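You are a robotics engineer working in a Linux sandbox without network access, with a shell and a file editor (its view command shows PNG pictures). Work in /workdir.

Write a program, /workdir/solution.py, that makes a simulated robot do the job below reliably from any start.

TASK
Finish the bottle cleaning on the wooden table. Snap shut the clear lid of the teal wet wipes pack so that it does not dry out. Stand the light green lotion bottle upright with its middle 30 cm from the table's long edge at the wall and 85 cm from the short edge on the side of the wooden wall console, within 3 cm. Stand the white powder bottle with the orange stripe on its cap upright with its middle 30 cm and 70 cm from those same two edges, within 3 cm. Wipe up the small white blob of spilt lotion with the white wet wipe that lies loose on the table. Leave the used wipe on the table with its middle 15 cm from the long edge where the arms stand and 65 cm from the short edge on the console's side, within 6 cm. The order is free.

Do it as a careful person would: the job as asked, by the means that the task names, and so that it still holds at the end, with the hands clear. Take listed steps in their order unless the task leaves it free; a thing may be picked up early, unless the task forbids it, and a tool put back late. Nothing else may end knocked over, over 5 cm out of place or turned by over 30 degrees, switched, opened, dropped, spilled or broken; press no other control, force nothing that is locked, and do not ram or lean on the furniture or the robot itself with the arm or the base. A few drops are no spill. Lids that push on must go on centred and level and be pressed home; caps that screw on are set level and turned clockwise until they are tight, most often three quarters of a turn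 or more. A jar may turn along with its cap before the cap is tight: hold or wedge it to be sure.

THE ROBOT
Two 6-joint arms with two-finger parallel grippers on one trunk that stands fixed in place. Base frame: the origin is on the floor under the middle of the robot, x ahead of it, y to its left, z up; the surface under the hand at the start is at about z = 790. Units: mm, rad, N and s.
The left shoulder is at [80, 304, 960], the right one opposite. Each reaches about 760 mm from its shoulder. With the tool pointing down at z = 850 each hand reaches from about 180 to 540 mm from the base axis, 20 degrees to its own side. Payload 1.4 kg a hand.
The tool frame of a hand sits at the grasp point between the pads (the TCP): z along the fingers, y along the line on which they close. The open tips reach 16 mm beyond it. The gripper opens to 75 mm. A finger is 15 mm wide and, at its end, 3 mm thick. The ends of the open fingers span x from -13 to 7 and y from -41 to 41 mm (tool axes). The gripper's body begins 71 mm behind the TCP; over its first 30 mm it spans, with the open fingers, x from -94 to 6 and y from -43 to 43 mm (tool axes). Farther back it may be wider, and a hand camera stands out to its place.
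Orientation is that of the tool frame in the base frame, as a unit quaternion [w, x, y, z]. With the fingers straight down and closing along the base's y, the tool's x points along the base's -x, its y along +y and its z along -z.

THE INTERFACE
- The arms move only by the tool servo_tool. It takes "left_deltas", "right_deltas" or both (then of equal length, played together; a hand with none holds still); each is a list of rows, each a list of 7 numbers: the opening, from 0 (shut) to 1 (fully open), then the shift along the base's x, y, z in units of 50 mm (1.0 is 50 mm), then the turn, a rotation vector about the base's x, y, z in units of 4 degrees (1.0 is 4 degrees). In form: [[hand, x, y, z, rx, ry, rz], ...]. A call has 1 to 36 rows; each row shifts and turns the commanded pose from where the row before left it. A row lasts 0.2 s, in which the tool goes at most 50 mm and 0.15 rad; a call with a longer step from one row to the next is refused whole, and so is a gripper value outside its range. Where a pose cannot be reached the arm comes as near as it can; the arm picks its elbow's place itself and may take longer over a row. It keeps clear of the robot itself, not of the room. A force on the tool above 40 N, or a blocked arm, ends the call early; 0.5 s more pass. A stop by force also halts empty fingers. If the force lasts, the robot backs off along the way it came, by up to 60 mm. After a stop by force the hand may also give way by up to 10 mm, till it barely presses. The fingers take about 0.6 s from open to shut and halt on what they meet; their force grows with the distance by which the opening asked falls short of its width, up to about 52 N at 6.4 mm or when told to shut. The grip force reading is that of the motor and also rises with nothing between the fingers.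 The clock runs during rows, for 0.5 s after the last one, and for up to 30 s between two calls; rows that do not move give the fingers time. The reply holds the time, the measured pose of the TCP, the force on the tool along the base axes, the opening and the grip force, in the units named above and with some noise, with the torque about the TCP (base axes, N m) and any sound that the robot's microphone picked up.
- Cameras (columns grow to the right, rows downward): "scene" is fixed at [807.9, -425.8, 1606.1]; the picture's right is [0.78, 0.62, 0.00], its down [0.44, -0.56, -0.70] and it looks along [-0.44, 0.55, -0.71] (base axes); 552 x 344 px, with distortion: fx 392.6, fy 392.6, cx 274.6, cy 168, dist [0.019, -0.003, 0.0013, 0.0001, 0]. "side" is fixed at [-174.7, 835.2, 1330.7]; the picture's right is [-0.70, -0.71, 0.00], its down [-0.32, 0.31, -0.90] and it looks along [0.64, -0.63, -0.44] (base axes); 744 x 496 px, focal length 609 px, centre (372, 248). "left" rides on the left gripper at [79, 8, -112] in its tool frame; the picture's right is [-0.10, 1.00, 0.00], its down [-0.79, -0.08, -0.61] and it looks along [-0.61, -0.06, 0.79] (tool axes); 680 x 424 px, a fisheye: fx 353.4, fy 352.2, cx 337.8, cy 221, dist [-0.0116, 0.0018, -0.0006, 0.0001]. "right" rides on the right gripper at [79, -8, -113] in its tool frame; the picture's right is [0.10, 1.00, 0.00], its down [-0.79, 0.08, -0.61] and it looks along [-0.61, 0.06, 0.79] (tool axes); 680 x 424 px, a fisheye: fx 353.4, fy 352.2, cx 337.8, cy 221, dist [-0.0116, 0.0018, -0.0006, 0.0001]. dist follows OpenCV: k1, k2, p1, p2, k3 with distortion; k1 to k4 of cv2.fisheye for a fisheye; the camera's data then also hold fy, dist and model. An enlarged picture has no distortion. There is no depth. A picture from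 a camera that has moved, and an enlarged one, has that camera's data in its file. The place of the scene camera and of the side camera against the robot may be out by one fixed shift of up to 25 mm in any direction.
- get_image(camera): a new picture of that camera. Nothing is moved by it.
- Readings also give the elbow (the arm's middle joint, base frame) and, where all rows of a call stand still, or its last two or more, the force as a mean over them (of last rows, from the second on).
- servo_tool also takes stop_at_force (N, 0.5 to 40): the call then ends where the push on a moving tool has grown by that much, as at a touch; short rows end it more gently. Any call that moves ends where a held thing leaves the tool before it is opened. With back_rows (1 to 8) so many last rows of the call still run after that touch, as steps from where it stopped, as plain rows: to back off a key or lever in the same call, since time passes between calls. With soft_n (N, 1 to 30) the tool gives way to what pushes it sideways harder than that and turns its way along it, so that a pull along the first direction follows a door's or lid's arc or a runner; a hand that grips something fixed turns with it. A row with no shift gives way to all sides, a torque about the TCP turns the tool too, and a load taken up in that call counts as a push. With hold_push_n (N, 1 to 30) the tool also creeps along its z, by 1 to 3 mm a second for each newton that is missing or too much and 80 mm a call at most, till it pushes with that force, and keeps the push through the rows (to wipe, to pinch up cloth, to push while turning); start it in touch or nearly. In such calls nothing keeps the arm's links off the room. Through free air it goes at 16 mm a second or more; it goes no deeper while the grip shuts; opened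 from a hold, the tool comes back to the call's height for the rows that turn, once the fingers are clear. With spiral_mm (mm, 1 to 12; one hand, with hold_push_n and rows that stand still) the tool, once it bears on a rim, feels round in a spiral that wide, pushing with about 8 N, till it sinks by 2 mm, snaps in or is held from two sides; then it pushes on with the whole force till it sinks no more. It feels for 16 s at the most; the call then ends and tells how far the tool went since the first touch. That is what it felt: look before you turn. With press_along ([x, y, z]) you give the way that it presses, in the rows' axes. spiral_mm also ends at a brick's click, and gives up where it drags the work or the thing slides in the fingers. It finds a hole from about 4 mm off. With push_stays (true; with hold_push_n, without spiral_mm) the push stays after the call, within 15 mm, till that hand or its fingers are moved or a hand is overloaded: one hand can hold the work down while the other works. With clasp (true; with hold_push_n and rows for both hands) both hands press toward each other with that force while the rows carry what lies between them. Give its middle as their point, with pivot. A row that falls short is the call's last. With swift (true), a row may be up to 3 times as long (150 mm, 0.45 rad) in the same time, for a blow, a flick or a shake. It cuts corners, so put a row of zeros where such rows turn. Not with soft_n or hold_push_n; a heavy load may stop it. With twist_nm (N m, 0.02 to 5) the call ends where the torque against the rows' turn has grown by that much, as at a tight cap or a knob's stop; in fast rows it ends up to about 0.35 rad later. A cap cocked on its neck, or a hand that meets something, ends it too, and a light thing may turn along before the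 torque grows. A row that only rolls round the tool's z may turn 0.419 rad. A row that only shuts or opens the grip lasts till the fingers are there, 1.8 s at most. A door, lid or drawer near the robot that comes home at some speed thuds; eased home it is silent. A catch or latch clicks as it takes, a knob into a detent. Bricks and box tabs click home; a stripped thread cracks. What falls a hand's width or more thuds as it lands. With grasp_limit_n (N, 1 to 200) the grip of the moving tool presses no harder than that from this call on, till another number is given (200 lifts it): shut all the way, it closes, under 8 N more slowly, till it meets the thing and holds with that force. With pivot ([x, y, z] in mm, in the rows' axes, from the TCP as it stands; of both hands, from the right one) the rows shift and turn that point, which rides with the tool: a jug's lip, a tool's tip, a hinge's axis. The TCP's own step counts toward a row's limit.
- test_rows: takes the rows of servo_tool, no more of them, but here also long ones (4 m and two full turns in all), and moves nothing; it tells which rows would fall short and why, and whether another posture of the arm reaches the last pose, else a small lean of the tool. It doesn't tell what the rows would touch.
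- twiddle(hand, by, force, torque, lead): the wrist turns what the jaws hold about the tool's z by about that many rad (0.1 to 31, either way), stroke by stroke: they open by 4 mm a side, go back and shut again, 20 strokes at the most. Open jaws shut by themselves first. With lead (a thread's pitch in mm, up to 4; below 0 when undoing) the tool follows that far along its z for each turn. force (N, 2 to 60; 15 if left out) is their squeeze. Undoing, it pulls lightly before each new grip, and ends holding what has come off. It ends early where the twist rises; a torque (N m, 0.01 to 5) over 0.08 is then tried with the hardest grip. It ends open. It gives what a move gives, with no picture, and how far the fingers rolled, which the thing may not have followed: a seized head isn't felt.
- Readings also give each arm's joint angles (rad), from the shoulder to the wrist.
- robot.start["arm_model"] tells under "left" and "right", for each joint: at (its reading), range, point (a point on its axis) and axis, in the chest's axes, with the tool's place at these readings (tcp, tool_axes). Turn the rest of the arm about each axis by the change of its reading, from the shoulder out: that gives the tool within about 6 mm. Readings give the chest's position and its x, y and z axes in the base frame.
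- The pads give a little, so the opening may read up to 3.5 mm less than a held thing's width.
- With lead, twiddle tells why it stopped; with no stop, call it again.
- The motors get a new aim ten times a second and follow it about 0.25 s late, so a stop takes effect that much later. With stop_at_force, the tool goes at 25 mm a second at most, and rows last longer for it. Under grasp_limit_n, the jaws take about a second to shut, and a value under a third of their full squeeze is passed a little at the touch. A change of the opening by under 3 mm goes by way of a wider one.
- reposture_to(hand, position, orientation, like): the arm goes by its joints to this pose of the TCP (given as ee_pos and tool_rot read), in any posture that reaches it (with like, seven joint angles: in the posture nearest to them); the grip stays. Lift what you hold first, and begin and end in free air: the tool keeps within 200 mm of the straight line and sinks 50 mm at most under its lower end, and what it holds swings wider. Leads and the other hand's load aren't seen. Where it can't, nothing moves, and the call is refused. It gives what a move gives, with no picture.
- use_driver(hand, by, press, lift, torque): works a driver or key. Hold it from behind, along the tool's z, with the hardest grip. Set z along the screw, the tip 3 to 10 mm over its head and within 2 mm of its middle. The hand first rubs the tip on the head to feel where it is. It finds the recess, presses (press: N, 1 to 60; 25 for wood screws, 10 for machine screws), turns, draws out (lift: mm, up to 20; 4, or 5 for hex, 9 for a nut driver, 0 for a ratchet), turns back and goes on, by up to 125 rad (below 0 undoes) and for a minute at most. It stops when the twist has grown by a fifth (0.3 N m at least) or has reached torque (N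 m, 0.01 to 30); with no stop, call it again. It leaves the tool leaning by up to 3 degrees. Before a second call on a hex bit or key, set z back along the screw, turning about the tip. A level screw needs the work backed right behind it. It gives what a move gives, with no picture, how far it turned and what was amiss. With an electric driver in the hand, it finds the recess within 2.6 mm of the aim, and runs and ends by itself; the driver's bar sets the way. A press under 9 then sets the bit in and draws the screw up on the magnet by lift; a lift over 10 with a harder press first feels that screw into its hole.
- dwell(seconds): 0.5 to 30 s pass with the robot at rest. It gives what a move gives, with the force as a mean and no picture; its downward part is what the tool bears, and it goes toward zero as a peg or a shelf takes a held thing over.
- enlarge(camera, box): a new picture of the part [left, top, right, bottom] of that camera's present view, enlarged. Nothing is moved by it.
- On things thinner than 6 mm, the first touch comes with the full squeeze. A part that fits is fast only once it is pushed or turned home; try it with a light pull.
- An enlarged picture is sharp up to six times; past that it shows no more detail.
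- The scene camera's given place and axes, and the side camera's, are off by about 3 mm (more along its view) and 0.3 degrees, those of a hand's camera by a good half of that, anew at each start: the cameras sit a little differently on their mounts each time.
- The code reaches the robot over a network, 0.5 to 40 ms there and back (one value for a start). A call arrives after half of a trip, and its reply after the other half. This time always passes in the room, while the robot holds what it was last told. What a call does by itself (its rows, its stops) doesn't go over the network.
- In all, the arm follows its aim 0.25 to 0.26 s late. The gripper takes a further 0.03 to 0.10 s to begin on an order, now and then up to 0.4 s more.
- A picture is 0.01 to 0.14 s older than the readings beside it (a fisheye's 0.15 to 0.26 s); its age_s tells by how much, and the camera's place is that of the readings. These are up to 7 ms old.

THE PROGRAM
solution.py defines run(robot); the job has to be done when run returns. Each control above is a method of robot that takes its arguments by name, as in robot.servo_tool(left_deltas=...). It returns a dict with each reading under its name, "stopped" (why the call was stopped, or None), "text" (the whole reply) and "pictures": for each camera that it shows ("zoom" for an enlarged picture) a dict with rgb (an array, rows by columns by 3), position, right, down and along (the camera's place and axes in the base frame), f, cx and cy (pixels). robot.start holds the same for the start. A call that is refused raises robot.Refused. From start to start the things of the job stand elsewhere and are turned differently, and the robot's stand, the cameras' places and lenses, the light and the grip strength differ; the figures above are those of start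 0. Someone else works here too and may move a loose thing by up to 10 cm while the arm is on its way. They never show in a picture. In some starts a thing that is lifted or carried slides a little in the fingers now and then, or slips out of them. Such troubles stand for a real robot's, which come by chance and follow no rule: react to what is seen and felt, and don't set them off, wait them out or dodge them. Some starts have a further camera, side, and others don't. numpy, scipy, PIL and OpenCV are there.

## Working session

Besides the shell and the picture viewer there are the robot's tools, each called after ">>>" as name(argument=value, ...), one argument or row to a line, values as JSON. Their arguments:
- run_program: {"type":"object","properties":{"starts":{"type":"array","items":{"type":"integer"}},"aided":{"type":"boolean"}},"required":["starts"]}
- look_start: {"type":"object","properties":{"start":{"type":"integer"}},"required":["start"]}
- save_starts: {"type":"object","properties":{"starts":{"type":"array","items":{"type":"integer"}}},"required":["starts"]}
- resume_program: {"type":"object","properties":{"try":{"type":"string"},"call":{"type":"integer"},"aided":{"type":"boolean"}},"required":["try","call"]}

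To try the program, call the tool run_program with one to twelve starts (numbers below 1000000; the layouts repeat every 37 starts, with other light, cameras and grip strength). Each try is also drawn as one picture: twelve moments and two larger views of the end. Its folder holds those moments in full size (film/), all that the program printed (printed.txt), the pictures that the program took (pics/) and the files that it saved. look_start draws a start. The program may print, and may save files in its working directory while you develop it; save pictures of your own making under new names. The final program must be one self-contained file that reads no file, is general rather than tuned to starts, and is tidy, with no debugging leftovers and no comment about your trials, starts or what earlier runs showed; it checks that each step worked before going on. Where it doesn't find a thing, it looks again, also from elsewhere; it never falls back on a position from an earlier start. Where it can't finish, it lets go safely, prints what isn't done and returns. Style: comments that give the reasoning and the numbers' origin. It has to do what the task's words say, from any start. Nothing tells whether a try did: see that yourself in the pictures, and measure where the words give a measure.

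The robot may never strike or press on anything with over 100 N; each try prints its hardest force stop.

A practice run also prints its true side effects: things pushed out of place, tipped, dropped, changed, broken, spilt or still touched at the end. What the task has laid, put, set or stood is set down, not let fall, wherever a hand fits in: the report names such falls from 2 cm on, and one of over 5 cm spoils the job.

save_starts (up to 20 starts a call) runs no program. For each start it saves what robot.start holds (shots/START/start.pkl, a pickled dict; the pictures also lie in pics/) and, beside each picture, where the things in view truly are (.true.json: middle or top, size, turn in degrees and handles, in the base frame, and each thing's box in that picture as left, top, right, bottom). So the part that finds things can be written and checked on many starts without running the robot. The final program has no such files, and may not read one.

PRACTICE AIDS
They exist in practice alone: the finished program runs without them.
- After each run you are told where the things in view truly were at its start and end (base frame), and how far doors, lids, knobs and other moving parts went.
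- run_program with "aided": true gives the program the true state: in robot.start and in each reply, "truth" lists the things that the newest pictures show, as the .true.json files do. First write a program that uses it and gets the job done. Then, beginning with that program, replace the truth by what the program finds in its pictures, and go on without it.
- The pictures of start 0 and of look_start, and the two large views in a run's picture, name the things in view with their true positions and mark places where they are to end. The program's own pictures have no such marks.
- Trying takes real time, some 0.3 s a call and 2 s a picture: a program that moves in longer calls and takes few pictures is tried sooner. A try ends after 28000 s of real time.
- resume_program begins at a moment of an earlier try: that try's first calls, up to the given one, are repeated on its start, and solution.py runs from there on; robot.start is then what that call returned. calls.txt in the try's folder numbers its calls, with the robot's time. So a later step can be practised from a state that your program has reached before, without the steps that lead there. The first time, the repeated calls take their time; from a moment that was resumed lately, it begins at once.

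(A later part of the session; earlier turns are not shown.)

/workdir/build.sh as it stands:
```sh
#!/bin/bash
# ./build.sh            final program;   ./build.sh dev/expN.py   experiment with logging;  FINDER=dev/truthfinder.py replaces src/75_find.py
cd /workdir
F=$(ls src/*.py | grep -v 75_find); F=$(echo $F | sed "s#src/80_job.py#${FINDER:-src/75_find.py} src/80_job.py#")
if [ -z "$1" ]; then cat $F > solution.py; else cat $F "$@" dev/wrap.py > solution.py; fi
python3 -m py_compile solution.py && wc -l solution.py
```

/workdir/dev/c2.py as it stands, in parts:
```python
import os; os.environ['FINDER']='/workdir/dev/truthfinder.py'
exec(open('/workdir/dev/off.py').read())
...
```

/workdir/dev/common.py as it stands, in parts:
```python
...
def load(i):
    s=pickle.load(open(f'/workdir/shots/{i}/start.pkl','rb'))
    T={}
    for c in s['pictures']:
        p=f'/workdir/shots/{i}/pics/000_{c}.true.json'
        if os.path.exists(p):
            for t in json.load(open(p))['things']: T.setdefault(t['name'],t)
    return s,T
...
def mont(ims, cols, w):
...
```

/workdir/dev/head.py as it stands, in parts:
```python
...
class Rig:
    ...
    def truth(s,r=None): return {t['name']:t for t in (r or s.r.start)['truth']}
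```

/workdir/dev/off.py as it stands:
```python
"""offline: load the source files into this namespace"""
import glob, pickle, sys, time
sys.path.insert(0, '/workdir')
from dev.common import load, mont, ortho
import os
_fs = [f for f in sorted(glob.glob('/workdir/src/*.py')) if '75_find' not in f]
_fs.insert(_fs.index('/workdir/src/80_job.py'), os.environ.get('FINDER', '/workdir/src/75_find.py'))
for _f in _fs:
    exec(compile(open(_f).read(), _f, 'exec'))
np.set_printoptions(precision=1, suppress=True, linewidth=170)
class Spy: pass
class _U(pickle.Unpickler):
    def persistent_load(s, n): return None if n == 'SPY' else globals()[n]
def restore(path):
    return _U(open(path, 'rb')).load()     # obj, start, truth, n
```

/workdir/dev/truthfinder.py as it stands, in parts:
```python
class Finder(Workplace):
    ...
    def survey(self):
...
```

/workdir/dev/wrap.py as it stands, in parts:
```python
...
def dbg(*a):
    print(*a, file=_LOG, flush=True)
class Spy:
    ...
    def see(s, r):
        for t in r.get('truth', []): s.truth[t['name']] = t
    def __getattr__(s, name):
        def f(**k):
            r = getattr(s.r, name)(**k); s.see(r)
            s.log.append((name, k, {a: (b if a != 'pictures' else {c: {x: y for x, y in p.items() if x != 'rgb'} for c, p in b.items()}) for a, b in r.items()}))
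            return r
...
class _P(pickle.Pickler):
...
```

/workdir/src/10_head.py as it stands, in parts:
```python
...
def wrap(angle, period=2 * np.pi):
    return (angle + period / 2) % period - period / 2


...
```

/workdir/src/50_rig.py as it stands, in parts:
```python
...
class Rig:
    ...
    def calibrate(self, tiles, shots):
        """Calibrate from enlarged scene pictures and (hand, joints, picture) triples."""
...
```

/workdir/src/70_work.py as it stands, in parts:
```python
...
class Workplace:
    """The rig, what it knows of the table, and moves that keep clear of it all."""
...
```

View /workdir/dev/m0.png

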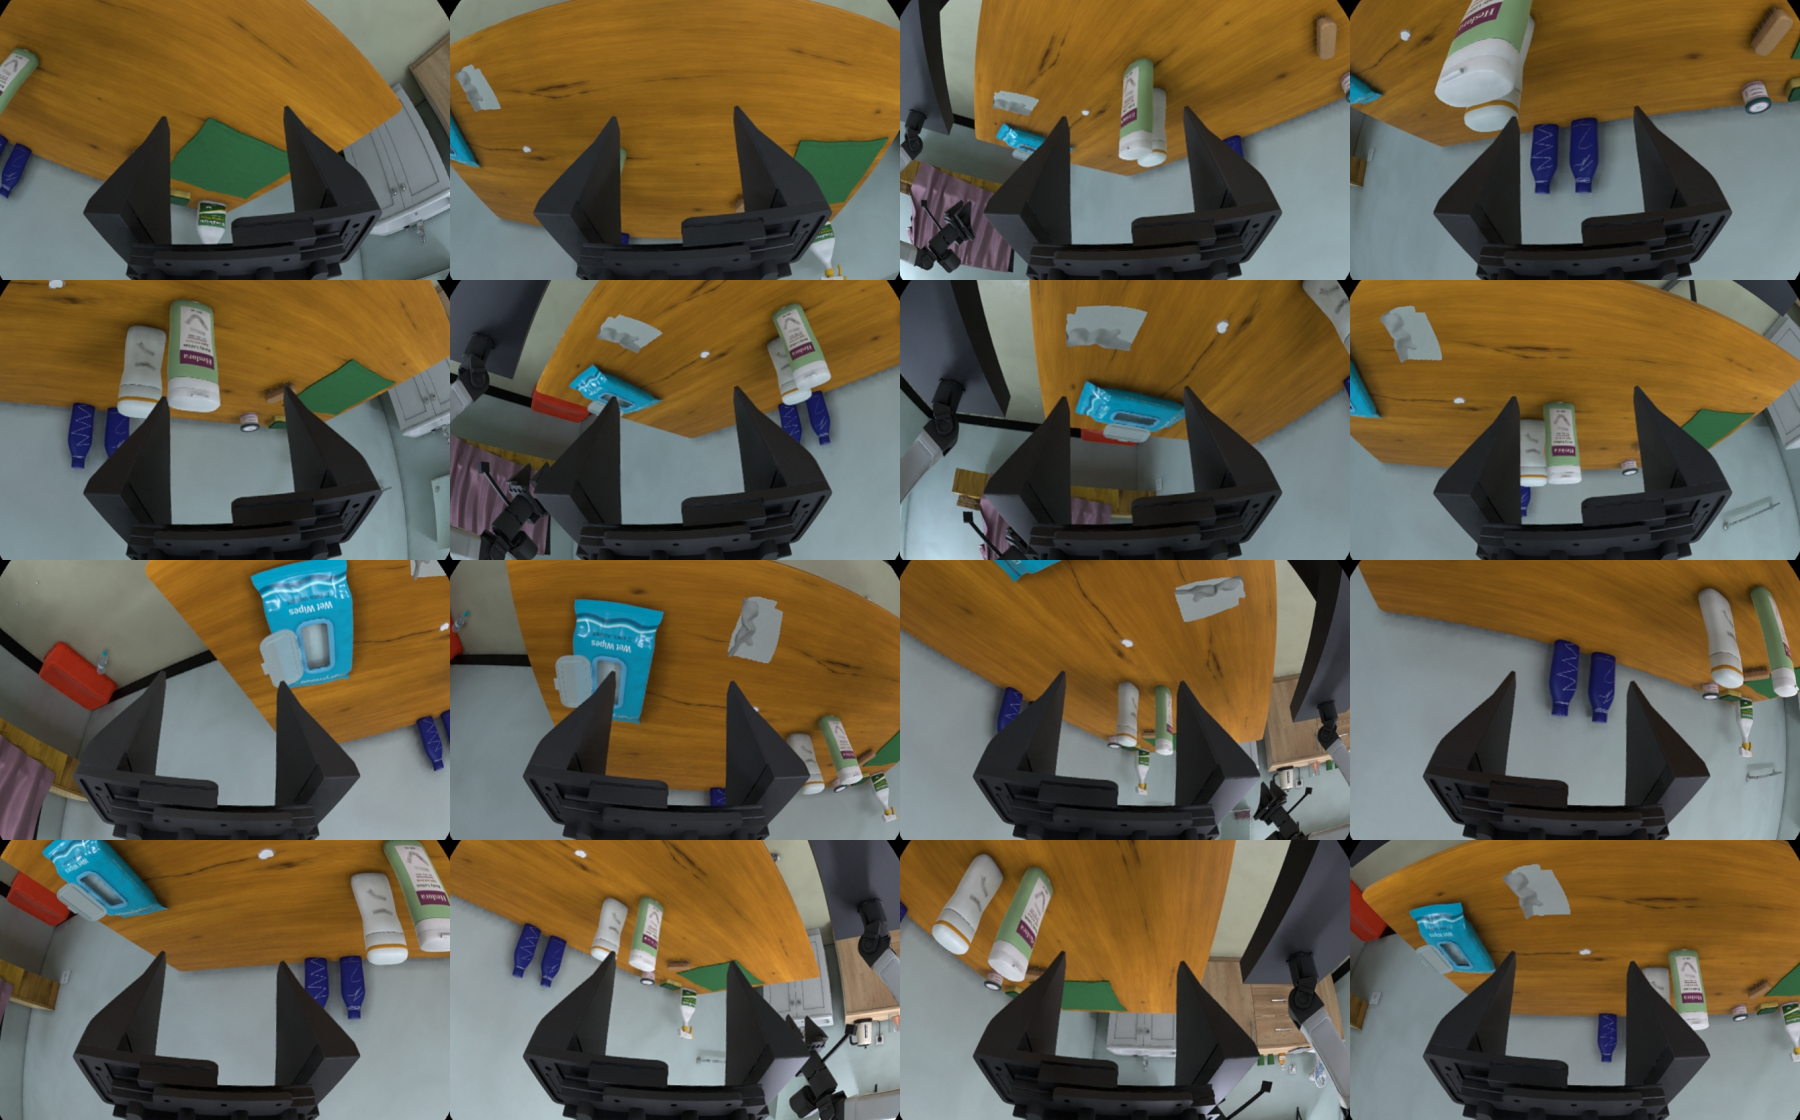

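```bash
cd /workdir
python3 - <<'EOF'
import re
s=open('/workdir/dev/wrap.py').read()
s=s.replace("""        for t in r.get('truth', []): s.truth[t['name']] = t
""","""        for t in r.get('truth', []):
            name = t['name']
            if name == 'lotion bottle' and not 36 < sorted(t['size'])[0] < 42: name = 'blue %d' % round(t['centre'][1] / 30)
            s.truth[name] = t
""")
open('/workdir/dev/wrap.py','w').write(s)
EOF
python3 - <<'EOF'
import json
for i in (0,1):
  for t in json.load(open('/workdir/shots/%d/pics/000_scene.true.json'%i))['things']: print({k:v for k,v in t.items() if k!='box'})
EOF
```

```text
{'name': 'wipes lid', 'centre': [439.0, -171.0, 845.0], 'handles': [[435.0, -203.0, 855.0]], 'moves': 'turns', 'axis': [0.99, -0.12, 0.0], 'pivot': [443.0, -139.0, 836.0], 'now': 163.2, 'shut_open': [0.0, 172.0]}
{'name': 'lotion bottle', 'centre': [281.0, 527.0, 877.0], 'size': [74.0, 39.0, 174.0], 'yaw': -90.0, 'tilt': 0, 'foot_top_z': [790.0, 964.0]}
{'name': 'wooden table', 'top': [600.0, 450.0, 790.0], 'size': [1460.0, 760.0], 'yaw': -90.0}
{'name': 'powder bottle', 'centre': [407.0, 623.0, 863.0], 'size': [73.0, 42.0, 147.0], 'yaw': -90.0, 'tilt': 0, 'foot_top_z': [790.0, 937.0]}
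{'name': 'wet wipe', 'centre': [324.0, 134.0, 794.0], 'corners': [[380.0, 102.0, 802.0], [388.0, 186.0, 790.0], [278.0, 175.0, 790.0], [267.0, 98.0, 804.0]], 'top_z': 813.0, 'own_corners': [[263.0, 159.0, 793.0], [383.0, 146.0, 790.0], [388.0, 186.0, 790.0], [278.0, 175.0, 790.0]], 'lies_open': 0.49}
{'name': 'flip lid', 'centre': [281.0, 527.0, 969.0], 'handles': [[260.0, 527.0, 973.0]], 'moves': 'turns', 'axis': [0.0, 1.0, 0.0], 'pivot': [300.0, 527.0, 962.0], 'now': -0.0, 'shut_open': [0.0, 150.0]}
{'name': 'wet wipes pack', 'centre': [447.0, -108.0, 812.0], 'size': [292.0, 140.0, 44.0], 'yaw': -7.0, 'tilt': 0, 'foot_top_z': [790.0, 834.0]}
{'name': 'bottle cap', 'centre': [407.0, 623.0, 940.0], 'size': [70.0, 41.0, 41.0], 'yaw': -90.0, 'tilt': 0, 'foot_top_z': [920.0, 961.0]}
{'name': 'wipes lid', 'centre': [489.0, -471.0, 845.0], 'handles': [[485.0, -503.0, 855.0]], 'moves': 'turns', 'axis': [0.99, -0.12, 0.0], 'pivot': [493.0, -439.0, 836.0], 'now': 163.2, 'shut_open': [0.0, 172.0]}
{'name': 'lotion bottle', 'centre': [577.0, 136.0, 877.0], 'size': [74.0, 39.0, 174.0], 'yaw': -90.0, 'tilt': 0, 'foot_top_z': [790.0, 964.0]}
{'name': 'wooden table', 'top': [650.0, 150.0, 790.0], 'size': [1460.0, 760.0], 'yaw': -90.0}
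{'name': 'powder bottle', 'centre': [660.0, 77.0, 863.0], 'size': [73.0, 42.0, 147.0], 'yaw': -90.0, 'tilt': 0, 'foot_top_z': [790.0, 937.0]}
{'name': 'wet wipe', 'centre': [374.0, -166.0, 794.0], 'corners': [[430.0, -198.0, 802.0], [438.0, -114.0, 790.0], [328.0, -125.0, 790.0], [317.0, -202.0, 804.0]], 'top_z': 813.0, 'own_corners': [[313.0, -141.0, 793.0], [433.0, -154.0, 790.0], [438.0, -114.0, 790.0], [328.0, -125.0, 790.0]], 'lies_open': 0.49}
{'name': 'flip lid', 'centre': [577.0, 136.0, 969.0], 'handles': [[556.0, 136.0, 973.0]], 'moves': 'turns', 'axis': [0.0, 1.0, 0.0], 'pivot': [597.0, 136.0, 962.0], 'now': -0.0, 'shut_open': [0.0, 150.0]}
{'name': 'wet wipes pack', 'centre': [497.0, -408.0, 812.0], 'size': [292.0, 140.0, 44.0], 'yaw': -7.0, 'tilt': 0, 'foot_top_z': [790.0, 834.0]}
{'name': 'bottle cap', 'centre': [660.0, 77.0, 940.0], 'size': [70.0, 41.0, 41.0], 'yaw': -90.0, 'tilt': 0, 'foot_top_z': [920.0, 961.0]}
```

```bash
cd /workdir; python3 - <<'EOF'
import pickle
s,log=pickle.load(open('runs/017_start1/log.pkl','rb'))
seen={}
for n,a,r in log:
    for t in r.get('truth',[]):
        if t['name'] in('lotion bottle','bottle cap','flip lid') and t['centre'][0]>850: seen[(t['name'],tuple(t['centre']))]=t
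for t in seen.values(): print({k:v for k,v in t.items() if k!='box'})
EOF
cat > dev/exp7.py <<'EOF'
def experiment(robot):
    job = Workplace(robot); views = job.calibrate()
    dbg('cal', len(job.rig.sightings), job.rig.scene_error * [1, 1, 1, 57, 57, 57], job.rig.reading['time_s'])
    _P(open('survey.pkl', 'wb')).dump((views, None, dict(robot.truth), 0))
EOF
FINDER=dev/truthfinder.py ./build.sh dev/exp7.py
```

```text
{'name': 'bottle cap', 'centre': [1025.0, -59.0, 975.0], 'size': [41.0, 40.0, 22.0], 'yaw': -102.0, 'tilt': 0, 'foot_top_z': [964.0, 986.0]}
{'name': 'lotion bottle', 'centre': [1028.0, 57.0, 884.0], 'size': [77.0, 44.0, 188.0], 'yaw': -88.0, 'tilt': 0, 'foot_top_z': [790.0, 978.0]}
{'name': 'bottle cap', 'centre': [1028.0, 57.0, 975.0], 'size': [41.0, 40.0, 22.0], 'yaw': -88.0, 'tilt': 0, 'foot_top_z': [964.0, 986.0]}
{'name': 'lotion bottle', 'centre': [1025.0, -59.0, 884.0], 'size': [77.0, 44.0, 188.0], 'yaw': -102.0, 'tilt': 0, 'foot_top_z': [790.0, 978.0]}
1155 solution.py
```

```bash
cd /workdir; python3 - <<'EOF'
s=open('/workdir/dev/wrap.py').read()
s=s.replace("""            if name == 'lotion bottle' and not 36 < sorted(t['size'])[0] < 42: name = 'blue %d' % round(t['centre'][1] / 30)
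""","""            if name == 'lotion bottle' and max(t['size']) > 181: name = 'blue %d' % round(t['centre'][1] / 30)
            if name == 'bottle cap' and max(t['size']) < 60: continue
""")
open('/workdir/dev/wrap.py','w').write(s)
EOF
FINDER=dev/truthfinder.py ./build.sh dev/exp7.py
```

```text
1156 solution.py
```

>>> run_program(
  starts=[3,5,7,9,11,14,53,56,59,64,68,72],
  aided=true,
)

```text
start 3: the program ran to its end; ended at 76 s after 63 calls; force stops 0; side effects: none; picture: runs/018_start3/film.png
truly, at the start (base frame, mm): wipes lid middle [489.0, -321.0, 845.0], turned to 163.2 degrees (shut 0.0, open 172.0); lotion bottle middle [291.0, 506.0, 877.0], turned -90.0 degrees; wooden table top [650.0, 300.0, 790.0], turned -90.0 degrees; powder bottle middle [434.0, 539.0, 863.0], turned -90.0 degrees; wet wipe middle [374.0, -16.0, 794.0], its own corners [[313.0, 9.0, 793.0], [433.0, -4.0, 790.0], [438.0, 36.0, 790.0], [328.0, 25.0, 790.0]], 49% lying open; flip lid middle [291.0, 506.0, 969.0], turned to -0.0 degrees (shut 0.0, open 150.0); wet wipes pack middle [497.0, -258.0, 812.0], turned -7.0 degrees; bottle cap middle [434.0, 539.0, 940.0], turned -90.0 degrees
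truly, at the end (base frame, mm): wipes lid middle [489.0, -321.0, 845.0], turned to 163.2 degrees (shut 0.0, open 172.0); lotion bottle middle [291.0, 506.0, 877.0], turned -90.0 degrees; wooden table top [650.0, 300.0, 790.0], turned -90.0 degrees; powder bottle middle [434.0, 539.0, 863.0], turned -90.0 degrees; wet wipe middle [374.0, -16.0, 794.0], its own corners [[313.0, 9.0, 793.0], [433.0, -4.0, 790.0], [438.0, 36.0, 790.0], [328.0, 25.0, 790.0]], 49% lying open; flip lid middle [291.0, 506.0, 969.0], turned to -0.0 degrees (shut 0.0, open 150.0); bottle cap middle [434.0, 539.0, 940.0], turned -90.0 degrees; wet wipes pack middle [497.0, -258.0, 812.0], turned -7.0 degrees
truly, parts that move: wipes lid turns from 0 (shut) to 172 (open) degrees: 163.2 at the start, 163.2 to 163.2 on the way, 163.2 at the end; flip lid turns from 0 (shut) to 150 (open) degrees: -0 at the start, -0 to -0 on the way, -0 at the end

start 5: the program ran to its end; ended at 75 s after 63 calls; force stops 0; side effects: none; picture: runs/018_start5/film.png
truly, at the start (base frame, mm): wipes lid middle [439.0, -271.0, 845.0], turned to 163.2 degrees (shut 0.0, open 172.0); lotion bottle middle [357.0, 494.0, 877.0], turned -90.0 degrees; wooden table top [600.0, 350.0, 790.0], turned -90.0 degrees; powder bottle middle [438.0, 473.0, 863.0], turned -90.0 degrees; wet wipe middle [324.0, 34.0, 794.0], its own corners [[263.0, 59.0, 793.0], [383.0, 46.0, 790.0], [388.0, 86.0, 790.0], [278.0, 75.0, 790.0]], 49% lying open; flip lid middle [357.0, 494.0, 969.0], turned to -0.0 degrees (shut 0.0, open 150.0); bottle cap middle [438.0, 473.0, 940.0], turned -90.0 degrees; wet wipes pack middle [447.0, -208.0, 812.0], turned -7.0 degrees
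truly, at the end (base frame, mm): wipes lid middle [439.0, -271.0, 845.0], turned to 163.2 degrees (shut 0.0, open 172.0); lotion bottle middle [357.0, 494.0, 877.0], turned -90.0 degrees; wooden table top [600.0, 350.0, 790.0], turned -90.0 degrees; powder bottle middle [438.0, 473.0, 863.0], turned -90.0 degrees; wet wipe middle [324.0, 34.0, 794.0], its own corners [[263.0, 59.0, 793.0], [383.0, 46.0, 790.0], [388.0, 86.0, 790.0], [278.0, 75.0, 790.0]], 49% lying open; flip lid middle [357.0, 494.0, 969.0], turned to -0.0 degrees (shut 0.0, open 150.0); bottle cap middle [438.0, 473.0, 940.0], turned -90.0 degrees; wet wipes pack middle [447.0, -208.0, 812.0], turned -7.0 degrees
truly, parts that move: wipes lid turns from 0 (shut) to 172 (open) degrees: 163.2 at the start, 163.2 to 163.2 on the way, 163.2 at the end; flip lid turns from 0 (shut) to 150 (open) degrees: -0 at the start, -0 to -0 on the way, -0 at the end

start 7: the program ran to its end; ended at 77 s after 63 calls; force stops 0; side effects: none; picture: runs/018_start7/film.png
truly, at the start (base frame, mm): wipes lid middle [439.0, -471.0, 845.0], turned to 163.2 degrees (shut 0.0, open 172.0); lotion bottle middle [425.0, 343.0, 877.0], turned -90.0 degrees; wooden table top [600.0, 150.0, 790.0], turned -90.0 degrees; powder bottle middle [592.0, 370.0, 863.0], turned -90.0 degrees; wet wipe middle [324.0, -166.0, 794.0], its own corners [[263.0, -141.0, 793.0], [383.0, -154.0, 790.0], [388.0, -114.0, 790.0], [278.0, -125.0, 790.0]], 49% lying open; wet wipes pack middle [447.0, -408.0, 812.0], turned -7.0 degrees; flip lid middle [425.0, 343.0, 969.0], turned to -0.0 degrees (shut 0.0, open 150.0)
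truly, at the end (base frame, mm): wipes lid middle [439.0, -471.0, 845.0], turned to 163.2 degrees (shut 0.0, open 172.0); lotion bottle middle [425.0, 343.0, 877.0], turned -90.0 degrees; wooden table top [600.0, 150.0, 790.0], turned -90.0 degrees; powder bottle middle [592.0, 370.0, 863.0], turned -90.0 degrees; wet wipe middle [324.0, -166.0, 794.0], its own corners [[263.0, -141.0, 793.0], [383.0, -154.0, 790.0], [388.0, -114.0, 790.0], [278.0, -125.0, 790.0]], 49% lying open; flip lid middle [425.0, 343.0, 969.0], turned to -0.0 degrees (shut 0.0, open 150.0); wet wipes pack middle [447.0, -408.0, 812.0], turned -7.0 degrees; bottle cap middle [592.0, 370.0, 940.0], turned -90.0 degrees
truly, parts that move: wipes lid turns from 0 (shut) to 172 (open) degrees: 163.2 at the start, 163.2 to 163.2 on the way, 163.2 at the end; flip lid turns from 0 (shut) to 150 (open) degrees: -0 at the start, -0 to -0 on the way, -0 at the end

start 9: the program ran to its end; ended at 76 s after 63 calls; force stops 0; side effects: none; picture: runs/018_start9/film.png
truly, at the start (base frame, mm): wipes lid middle [439.0, -371.0, 845.0], turned to 163.2 degrees (shut 0.0, open 172.0); lotion bottle middle [357.0, 353.0, 877.0], turned -90.0 degrees; wooden table top [600.0, 250.0, 790.0], turned -90.0 degrees; powder bottle middle [404.0, 247.0, 863.0], turned -90.0 degrees; wet wipe middle [324.0, -66.0, 794.0], its own corners [[263.0, -41.0, 793.0], [383.0, -54.0, 790.0], [388.0, -14.0, 790.0], [278.0, -25.0, 790.0]], 49% lying open; bottle cap middle [404.0, 247.0, 940.0], turned -90.0 degrees; flip lid middle [357.0, 353.0, 969.0], turned to -0.0 degrees (shut 0.0, open 150.0); wet wipes pack middle [447.0, -308.0, 812.0], turned -7.0 degrees
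truly, at the end (base frame, mm): wipes lid middle [439.0, -371.0, 845.0], turned to 163.2 degrees (shut 0.0, open 172.0); lotion bottle middle [357.0, 353.0, 877.0], turned -90.0 degrees; wooden table top [600.0, 250.0, 790.0], turned -90.0 degrees; powder bottle middle [404.0, 247.0, 863.0], turned -90.0 degrees; wet wipe middle [324.0, -66.0, 794.0], its own corners [[263.0, -41.0, 793.0], [383.0, -54.0, 790.0], [388.0, -14.0, 790.0], [278.0, -25.0, 790.0]], 49% lying open; flip lid middle [357.0, 353.0, 969.0], turned to -0.0 degrees (shut 0.0, open 150.0); bottle cap middle [404.0, 247.0, 940.0], turned -90.0 degrees; wet wipes pack middle [447.0, -308.0, 812.0], turned -7.0 degrees
truly, parts that move: wipes lid turns from 0 (shut) to 172 (open) degrees: 163.2 at the start, 163.2 to 163.2 on the way, 163.2 at the end; flip lid turns from 0 (shut) to 150 (open) degrees: -0 at the start, -0 to -0 on the way, -0 at the end

start 11: the program ran to its end; ended at 75 s after 63 calls; force stops 0; side effects: none; picture: runs/018_start11/film.png
truly, at the start (base frame, mm): wipes lid middle [489.0, -421.0, 845.0], turned to 163.2 degrees (shut 0.0, open 172.0); lotion bottle middle [311.0, 469.0, 877.0], turned -90.0 degrees; wooden table top [650.0, 200.0, 790.0], turned -90.0 degrees; powder bottle middle [434.0, 311.0, 863.0], turned -90.0 degrees; wet wipe middle [374.0, -116.0, 794.0], its own corners [[313.0, -91.0, 793.0], [433.0, -104.0, 790.0], [438.0, -64.0, 790.0], [328.0, -75.0, 790.0]], 49% lying open; bottle cap middle [434.0, 311.0, 940.0], turned -90.0 degrees; wet wipes pack middle [497.0, -358.0, 812.0], turned -7.0 degrees; flip lid middle [311.0, 469.0, 969.0], turned to -0.0 degrees (shut 0.0, open 150.0)
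truly, at the end (base frame, mm): wipes lid middle [489.0, -421.0, 845.0], turned to 163.2 degrees (shut 0.0, open 172.0); lotion bottle middle [311.0, 469.0, 877.0], turned -90.0 degrees; wooden table top [650.0, 200.0, 790.0], turned -90.0 degrees; powder bottle middle [434.0, 311.0, 863.0], turned -90.0 degrees; wet wipe middle [374.0, -116.0, 794.0], its own corners [[313.0, -91.0, 793.0], [433.0, -104.0, 790.0], [438.0, -64.0, 790.0], [328.0, -75.0, 790.0]], 49% lying open; flip lid middle [311.0, 469.0, 969.0], turned to -0.0 degrees (shut 0.0, open 150.0); bottle cap middle [434.0, 311.0, 940.0], turned -90.0 degrees; wet wipes pack middle [497.0, -358.0, 812.0], turned -7.0 degrees
truly, parts that move: wipes lid turns from 0 (shut) to 172 (open) degrees: 163.2 at the start, 163.2 to 163.2 on the way, 163.2 at the end; flip lid turns from 0 (shut) to 150 (open) degrees: -0 at the start, -0 to -0 on the way, -0 at the end

start 14: the program ran to its end; ended at 75 s after 63 calls; force stops 0; side effects: none; picture: runs/018_start14/film.png
truly, at the start (base frame, mm): wipes lid middle [489.0, -321.0, 845.0], turned to 163.2 degrees (shut 0.0, open 172.0); lotion bottle middle [324.0, 402.0, 877.0], turned -90.0 degrees; wooden table top [650.0, 300.0, 790.0], turned -90.0 degrees; powder bottle middle [440.0, 460.0, 863.0], turned -90.0 degrees; wet wipe middle [374.0, -16.0, 794.0], its own corners [[313.0, 9.0, 793.0], [433.0, -4.0, 790.0], [438.0, 36.0, 790.0], [328.0, 25.0, 790.0]], 49% lying open; flip lid middle [324.0, 402.0, 969.0], turned to -0.0 degrees (shut 0.0, open 150.0); bottle cap middle [440.0, 460.0, 940.0], turned -90.0 degrees; wet wipes pack middle [497.0, -258.0, 812.0], turned -7.0 degrees
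truly, at the end (base frame, mm): wipes lid middle [489.0, -321.0, 845.0], turned to 163.2 degrees (shut 0.0, open 172.0); lotion bottle middle [324.0, 402.0, 877.0], turned -90.0 degrees; wooden table top [650.0, 300.0, 790.0], turned -90.0 degrees; powder bottle middle [440.0, 460.0, 863.0], turned -90.0 degrees; wet wipe middle [374.0, -16.0, 794.0], its own corners [[313.0, 9.0, 793.0], [433.0, -4.0, 790.0], [438.0, 36.0, 790.0], [328.0, 25.0, 790.0]], 49% lying open; flip lid middle [324.0, 402.0, 969.0], turned to -0.0 degrees (shut 0.0, open 150.0); bottle cap middle [440.0, 460.0, 940.0], turned -90.0 degrees; wet wipes pack middle [497.0, -258.0, 812.0], turned -7.0 degrees
truly, parts that move: wipes lid turns from 0 (shut) to 172 (open) degrees: 163.2 at the start, 163.2 to 163.2 on the way, 163.2 at the end; flip lid turns from 0 (shut) to 150 (open) degrees: -0 at the start, -0 to -0 on the way, -0 at the end

start 53: the program ran to its end; ended at 78 s after 63 calls; force stops 0; side effects: none; picture: runs/018_start53/film.png
truly, at the start (base frame, mm): wipes lid middle [439.0, -421.0, 845.0], turned to 163.2 degrees (shut 0.0, open 172.0); lotion bottle middle [418.0, 278.0, 877.0], turned -90.0 degrees; wooden table top [600.0, 200.0, 790.0], turned -90.0 degrees; powder bottle middle [547.0, 206.0, 863.0], turned -90.0 degrees; wet wipe middle [324.0, -116.0, 794.0], its own corners [[263.0, -91.0, 793.0], [383.0, -104.0, 790.0], [388.0, -64.0, 790.0], [278.0, -75.0, 790.0]], 49% lying open; flip lid middle [418.0, 278.0, 969.0], turned to -0.0 degrees (shut 0.0, open 150.0); wet wipes pack middle [447.0, -358.0, 812.0], turned -7.0 degrees; bottle cap middle [547.0, 206.0, 940.0], turned -90.0 degrees
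truly, at the end (base frame, mm): wipes lid middle [439.0, -421.0, 845.0], turned to 163.2 degrees (shut 0.0, open 172.0); lotion bottle middle [418.0, 278.0, 877.0], turned -90.0 degrees; wooden table top [600.0, 200.0, 790.0], turned -90.0 degrees; powder bottle middle [547.0, 206.0, 863.0], turned -90.0 degrees; wet wipe middle [324.0, -116.0, 794.0], its own corners [[263.0, -91.0, 793.0], [383.0, -104.0, 790.0], [388.0, -64.0, 790.0], [278.0, -75.0, 790.0]], 49% lying open; flip lid middle [418.0, 278.0, 969.0], turned to -0.0 degrees (shut 0.0, open 150.0); wet wipes pack middle [447.0, -358.0, 812.0], turned -7.0 degrees; bottle cap middle [547.0, 206.0, 940.0], turned -90.0 degrees
truly, parts that move: wipes lid turns from 0 (shut) to 172 (open) degrees: 163.2 at the start, 163.2 to 163.2 on the way, 163.2 at the end; flip lid turns from 0 (shut) to 150 (open) degrees: -0 at the start, -0 to -0 on the way, -0 at the end

start 56: the program ran to its end; ended at 75 s after 63 calls; force stops 0; side effects: none; picture: runs/018_start56/film.png
truly, at the start (base frame, mm): wipes lid middle [439.0, -471.0, 845.0], turned to 163.2 degrees (shut 0.0, open 172.0); lotion bottle middle [344.0, 422.0, 877.0], turned -90.0 degrees; wooden table top [600.0, 150.0, 790.0], turned -90.0 degrees; powder bottle middle [462.0, 360.0, 863.0], turned -90.0 degrees; wet wipe middle [324.0, -166.0, 794.0], its own corners [[263.0, -141.0, 793.0], [383.0, -154.0, 790.0], [388.0, -114.0, 790.0], [278.0, -125.0, 790.0]], 49% lying open; wet wipes pack middle [447.0, -408.0, 812.0], turned -7.0 degrees; flip lid middle [344.0, 422.0, 969.0], turned to -0.0 degrees (shut 0.0, open 150.0); bottle cap middle [462.0, 360.0, 940.0], turned -90.0 degrees
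truly, at the end (base frame, mm): wipes lid middle [439.0, -471.0, 845.0], turned to 163.2 degrees (shut 0.0, open 172.0); lotion bottle middle [344.0, 422.0, 877.0], turned -90.0 degrees; wooden table top [600.0, 150.0, 790.0], turned -90.0 degrees; powder bottle middle [462.0, 360.0, 863.0], turned -90.0 degrees; wet wipe middle [324.0, -166.0, 794.0], its own corners [[263.0, -141.0, 793.0], [383.0, -154.0, 790.0], [388.0, -114.0, 790.0], [278.0, -125.0, 790.0]], 49% lying open; flip lid middle [344.0, 422.0, 969.0], turned to -0.0 degrees (shut 0.0, open 150.0); bottle cap middle [462.0, 360.0, 940.0], turned -90.0 degrees; wet wipes pack middle [447.0, -408.0, 812.0], turned -7.0 degrees
truly, parts that move: wipes lid turns from 0 (shut) to 172 (open) degrees: 163.2 at the start, 163.2 to 163.2 on the way, 163.2 at the end; flip lid turns from 0 (shut) to 150 (open) degrees: -0 at the start, -0 to -0 on the way, -0 at the end

start 59: the program ran to its end; ended at 77 s after 63 calls; force stops 0; side effects: none; picture: runs/018_start59/film.png
truly, at the start (base frame, mm): wipes lid middle [489.0, -421.0, 845.0], turned to 163.2 degrees (shut 0.0, open 172.0); lotion bottle middle [335.0, 177.0, 877.0], turned -90.0 degrees; wooden table top [650.0, 200.0, 790.0], turned -90.0 degrees; powder bottle middle [559.0, 146.0, 863.0], turned -90.0 degrees; wet wipe middle [374.0, -116.0, 794.0], its own corners [[313.0, -91.0, 793.0], [433.0, -104.0, 790.0], [438.0, -64.0, 790.0], [328.0, -75.0, 790.0]], 49% lying open; flip lid middle [335.0, 177.0, 969.0], turned to -0.0 degrees (shut 0.0, open 150.0); bottle cap middle [559.0, 146.0, 940.0], turned -90.0 degrees; wet wipes pack middle [497.0, -358.0, 812.0], turned -7.0 degrees
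truly, at the end (base frame, mm): wipes lid middle [489.0, -421.0, 845.0], turned to 163.2 degrees (shut 0.0, open 172.0); lotion bottle middle [335.0, 177.0, 877.0], turned -90.0 degrees; wooden table top [650.0, 200.0, 790.0], turned -90.0 degrees; powder bottle middle [559.0, 146.0, 863.0], turned -90.0 degrees; wet wipe middle [374.0, -116.0, 794.0], its own corners [[313.0, -91.0, 793.0], [433.0, -104.0, 790.0], [438.0, -64.0, 790.0], [328.0, -75.0, 790.0]], 49% lying open; flip lid middle [335.0, 177.0, 969.0], turned to -0.0 degrees (shut 0.0, open 150.0); wet wipes pack middle [497.0, -358.0, 812.0], turned -7.0 degrees; bottle cap middle [559.0, 146.0, 940.0], turned -90.0 degrees
truly, parts that move: wipes lid turns from 0 (shut) to 172 (open) degrees: 163.2 at the start, 163.2 to 163.2 on the way, 163.2 at the end; flip lid turns from 0 (shut) to 150 (open) degrees: -0 at the start, -0 to -0 on the way, -0 at the end

start 64: the program ran to its end; ended at 76 s after 63 calls; force stops 0; side effects: none; picture: runs/018_start64/film.png
truly, at the start (base frame, mm): wipes lid middle [489.0, -521.0, 845.0], turned to 163.2 degrees (shut 0.0, open 172.0); lotion bottle middle [472.0, 12.0, 877.0], turned -90.0 degrees; wooden table top [650.0, 100.0, 790.0], turned -90.0 degrees; powder bottle middle [520.0, 124.0, 863.0], turned -90.0 degrees; wet wipe middle [374.0, -216.0, 794.0], its own corners [[313.0, -191.0, 793.0], [433.0, -204.0, 790.0], [438.0, -164.0, 790.0], [328.0, -175.0, 790.0]], 49% lying open; flip lid middle [472.0, 12.0, 969.0], turned to -0.0 degrees (shut 0.0, open 150.0); bottle cap middle [520.0, 124.0, 940.0], turned -90.0 degrees; wet wipes pack middle [497.0, -458.0, 812.0], turned -7.0 degrees
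truly, at the end (base frame, mm): wipes lid middle [489.0, -521.0, 845.0], turned to 163.2 degrees (shut 0.0, open 172.0); lotion bottle middle [472.0, 12.0, 877.0], turned -90.0 degrees; wooden table top [650.0, 100.0, 790.0], turned -90.0 degrees; powder bottle middle [520.0, 124.0, 863.0], turned -90.0 degrees; wet wipe middle [374.0, -216.0, 794.0], its own corners [[313.0, -191.0, 793.0], [433.0, -204.0, 790.0], [438.0, -164.0, 790.0], [328.0, -175.0, 790.0]], 49% lying open; wet wipes pack middle [497.0, -458.0, 812.0], turned -7.0 degrees; bottle cap middle [520.0, 124.0, 940.0], turned -90.0 degrees
truly, parts that move: wipes lid turns from 0 (shut) to 172 (open) degrees: 163.2 at the start, 163.2 to 163.2 on the way, 163.2 at the end; flip lid turns from 0 (shut) to 150 (open) degrees: -0 at the start, -0 to -0 on the way, -0 at the end

start 68: the program ran to its end; ended at 75 s after 63 calls; force stops 0; side effects: none; picture: runs/018_start68/film.png
truly, at the start (base frame, mm): wipes lid middle [439.0, -471.0, 845.0], turned to 163.2 degrees (shut 0.0, open 172.0); lotion bottle middle [381.0, 144.0, 877.0], turned -90.0 degrees; wooden table top [600.0, 150.0, 790.0], turned -90.0 degrees; powder bottle middle [490.0, 199.0, 863.0], turned -90.0 degrees; wet wipe middle [324.0, -166.0, 794.0], its own corners [[263.0, -141.0, 793.0], [383.0, -154.0, 790.0], [388.0, -114.0, 790.0], [278.0, -125.0, 790.0]], 49% lying open; flip lid middle [381.0, 144.0, 969.0], turned to -0.0 degrees (shut 0.0, open 150.0); bottle cap middle [490.0, 199.0, 940.0], turned -90.0 degrees; wet wipes pack middle [447.0, -408.0, 812.0], turned -7.0 degrees
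truly, at the end (base frame, mm): wipes lid middle [439.0, -471.0, 845.0], turned to 163.2 degrees (shut 0.0, open 172.0); lotion bottle middle [381.0, 144.0, 877.0], turned -90.0 degrees; wooden table top [600.0, 150.0, 790.0], turned -90.0 degrees; powder bottle middle [490.0, 199.0, 863.0], turned -90.0 degrees; wet wipe middle [324.0, -166.0, 794.0], its own corners [[263.0, -141.0, 793.0], [383.0, -154.0, 790.0], [388.0, -114.0, 790.0], [278.0, -125.0, 790.0]], 49% lying open; flip lid middle [381.0, 144.0, 969.0], turned to -0.0 degrees (shut 0.0, open 150.0); wet wipes pack middle [447.0, -408.0, 812.0], turned -7.0 degrees; bottle cap middle [490.0, 199.0, 940.0], turned -90.0 degrees
truly, parts that move: wipes lid turns from 0 (shut) to 172 (open) degrees: 163.2 at the start, 163.2 to 163.2 on the way, 163.2 at the end; flip lid turns from 0 (shut) to 150 (open) degrees: -0 at the start, -0 to -0 on the way, -0 at the end

start 72: the program ran to its end; ended at 76 s after 63 calls; force stops 0; side effects: none; picture: runs/018_start72/film.png
truly, at the start (base frame, mm): wipes lid middle [489.0, -421.0, 845.0], turned to 163.2 degrees (shut 0.0, open 172.0); lotion bottle middle [442.0, 220.0, 877.0], turned -90.0 degrees; wooden table top [650.0, 200.0, 790.0], turned -90.0 degrees; powder bottle middle [608.0, 196.0, 863.0], turned -90.0 degrees; wet wipe middle [374.0, -116.0, 794.0], its own corners [[313.0, -91.0, 793.0], [433.0, -104.0, 790.0], [438.0, -64.0, 790.0], [328.0, -75.0, 790.0]], 49% lying open; flip lid middle [442.0, 220.0, 969.0], turned to -0.0 degrees (shut 0.0, open 150.0); wet wipes pack middle [497.0, -358.0, 812.0], turned -7.0 degrees; bottle cap middle [608.0, 196.0, 940.0], turned -90.0 degrees
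truly, at the end (base frame, mm): wipes lid middle [489.0, -421.0, 845.0], turned to 163.2 degrees (shut 0.0, open 172.0); lotion bottle middle [442.0, 220.0, 877.0], turned -90.0 degrees; wooden table top [650.0, 200.0, 790.0], turned -90.0 degrees; powder bottle middle [608.0, 196.0, 863.0], turned -90.0 degrees; wet wipe middle [374.0, -116.0, 794.0], its own corners [[313.0, -91.0, 793.0], [433.0, -104.0, 790.0], [438.0, -64.0, 790.0], [328.0, -75.0, 790.0]], 49% lying open; flip lid middle [442.0, 220.0, 969.0], turned to -0.0 degrees (shut 0.0, open 150.0); wet wipes pack middle [497.0, -358.0, 812.0], turned -7.0 degrees; bottle cap middle [608.0, 196.0, 940.0], turned -90.0 degrees
truly, parts that move: wipes lid turns from 0 (shut) to 172 (open) degrees: 163.2 at the start, 163.2 to 163.2 on the way, 163.2 at the end; flip lid turns from 0 (shut) to 150 (open) degrees: -0 at the start, -0 to -0 on the way, -0 at the end
```

```bash
cd /workdir; cat runs/018*/dev.txt; cat > dev/data.py <<'EOF'
exec(open('/workdir/dev/off.py').read())
RUNS=sorted(glob.glob('/workdir/runs/017_*')+glob.glob('/workdir/runs/018_*'),key=lambda r:int(r.split('start')[1]))
def data(run):
    views,_,T,_=restore(run+'/survey.pkl'); return views,T
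def name(run): return run.split('start')[1]
def bright(rgb,k=1.3): return cv2.convertScaleAbs(np.ascontiguousarray(rgb[...,::-1]),alpha=k)
EOF
cat > dev/c3.py <<'EOF'
import os; os.environ['FINDER']='/workdir/dev/truthfinder.py'
exec(open('/workdir/dev/data.py').read())
ims=[]
for run in RUNS:
    V,T=data(run); im=bright(V[9+13].rgb,1); cv2.putText(im,name(run),(3,24),0,1,(0,255,255),2); ims.append(im)
cv2.imwrite('dev/m0.png',mont(ims,4,400))
ims=[]
for run in RUNS:
    V,T=data(run); im=np.hstack([np.vstack([V[u*3+v].rgb for v in range(3)]) for u in range(3)]); im=bright(im,1); cv2.putText(im,name(run),(3,64),0,2,(0,255,255),4); ims.append(im)
cv2.imwrite('dev/m1.png',mont(ims,4,450))
EOF
python3 dev/c3.py
```

```text
cal 15 [-12.    2.9  -6.8  -0.    0.3   0.3] 75.4
cal 14 [ -4.6   6.3 -13.6  -0.    0.1  -0.1] 74.9
cal 15 [ 10.2   0.4 -17.4  -0.   -0.3   0. ] 76.0
cal 15 [ 12.1   0.2 -13.7  -0.1   0.1  -0.2] 75.4
cal 15 [  1.   -1.4 -14.7   0.1   0.1  -0.4] 78.1
cal 16 [-2.   8.8 -8.7  0.2  0.   0.3] 75.2
cal 16 [ -3.5   0.4 -11.2   0.2   0.1   0.1] 76.5
cal 15 [ -1.   -7.3 -13.6   0.2  -0.1  -0.5] 75.6
cal 15 [-0.2  0.6 -7.2 -0.3  0.1  0.3] 75.4
cal 16 [-13.8   6.9  -6.9   0.   -0.   -0.2] 76.5
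cal 16 [-2.7 -1.3 -8.7 -0.1 -0.2 -0.2] 76.4
cal 15 [  9.4  -5.6 -14.7   0.3  -0.   -0.4] 76.0
```

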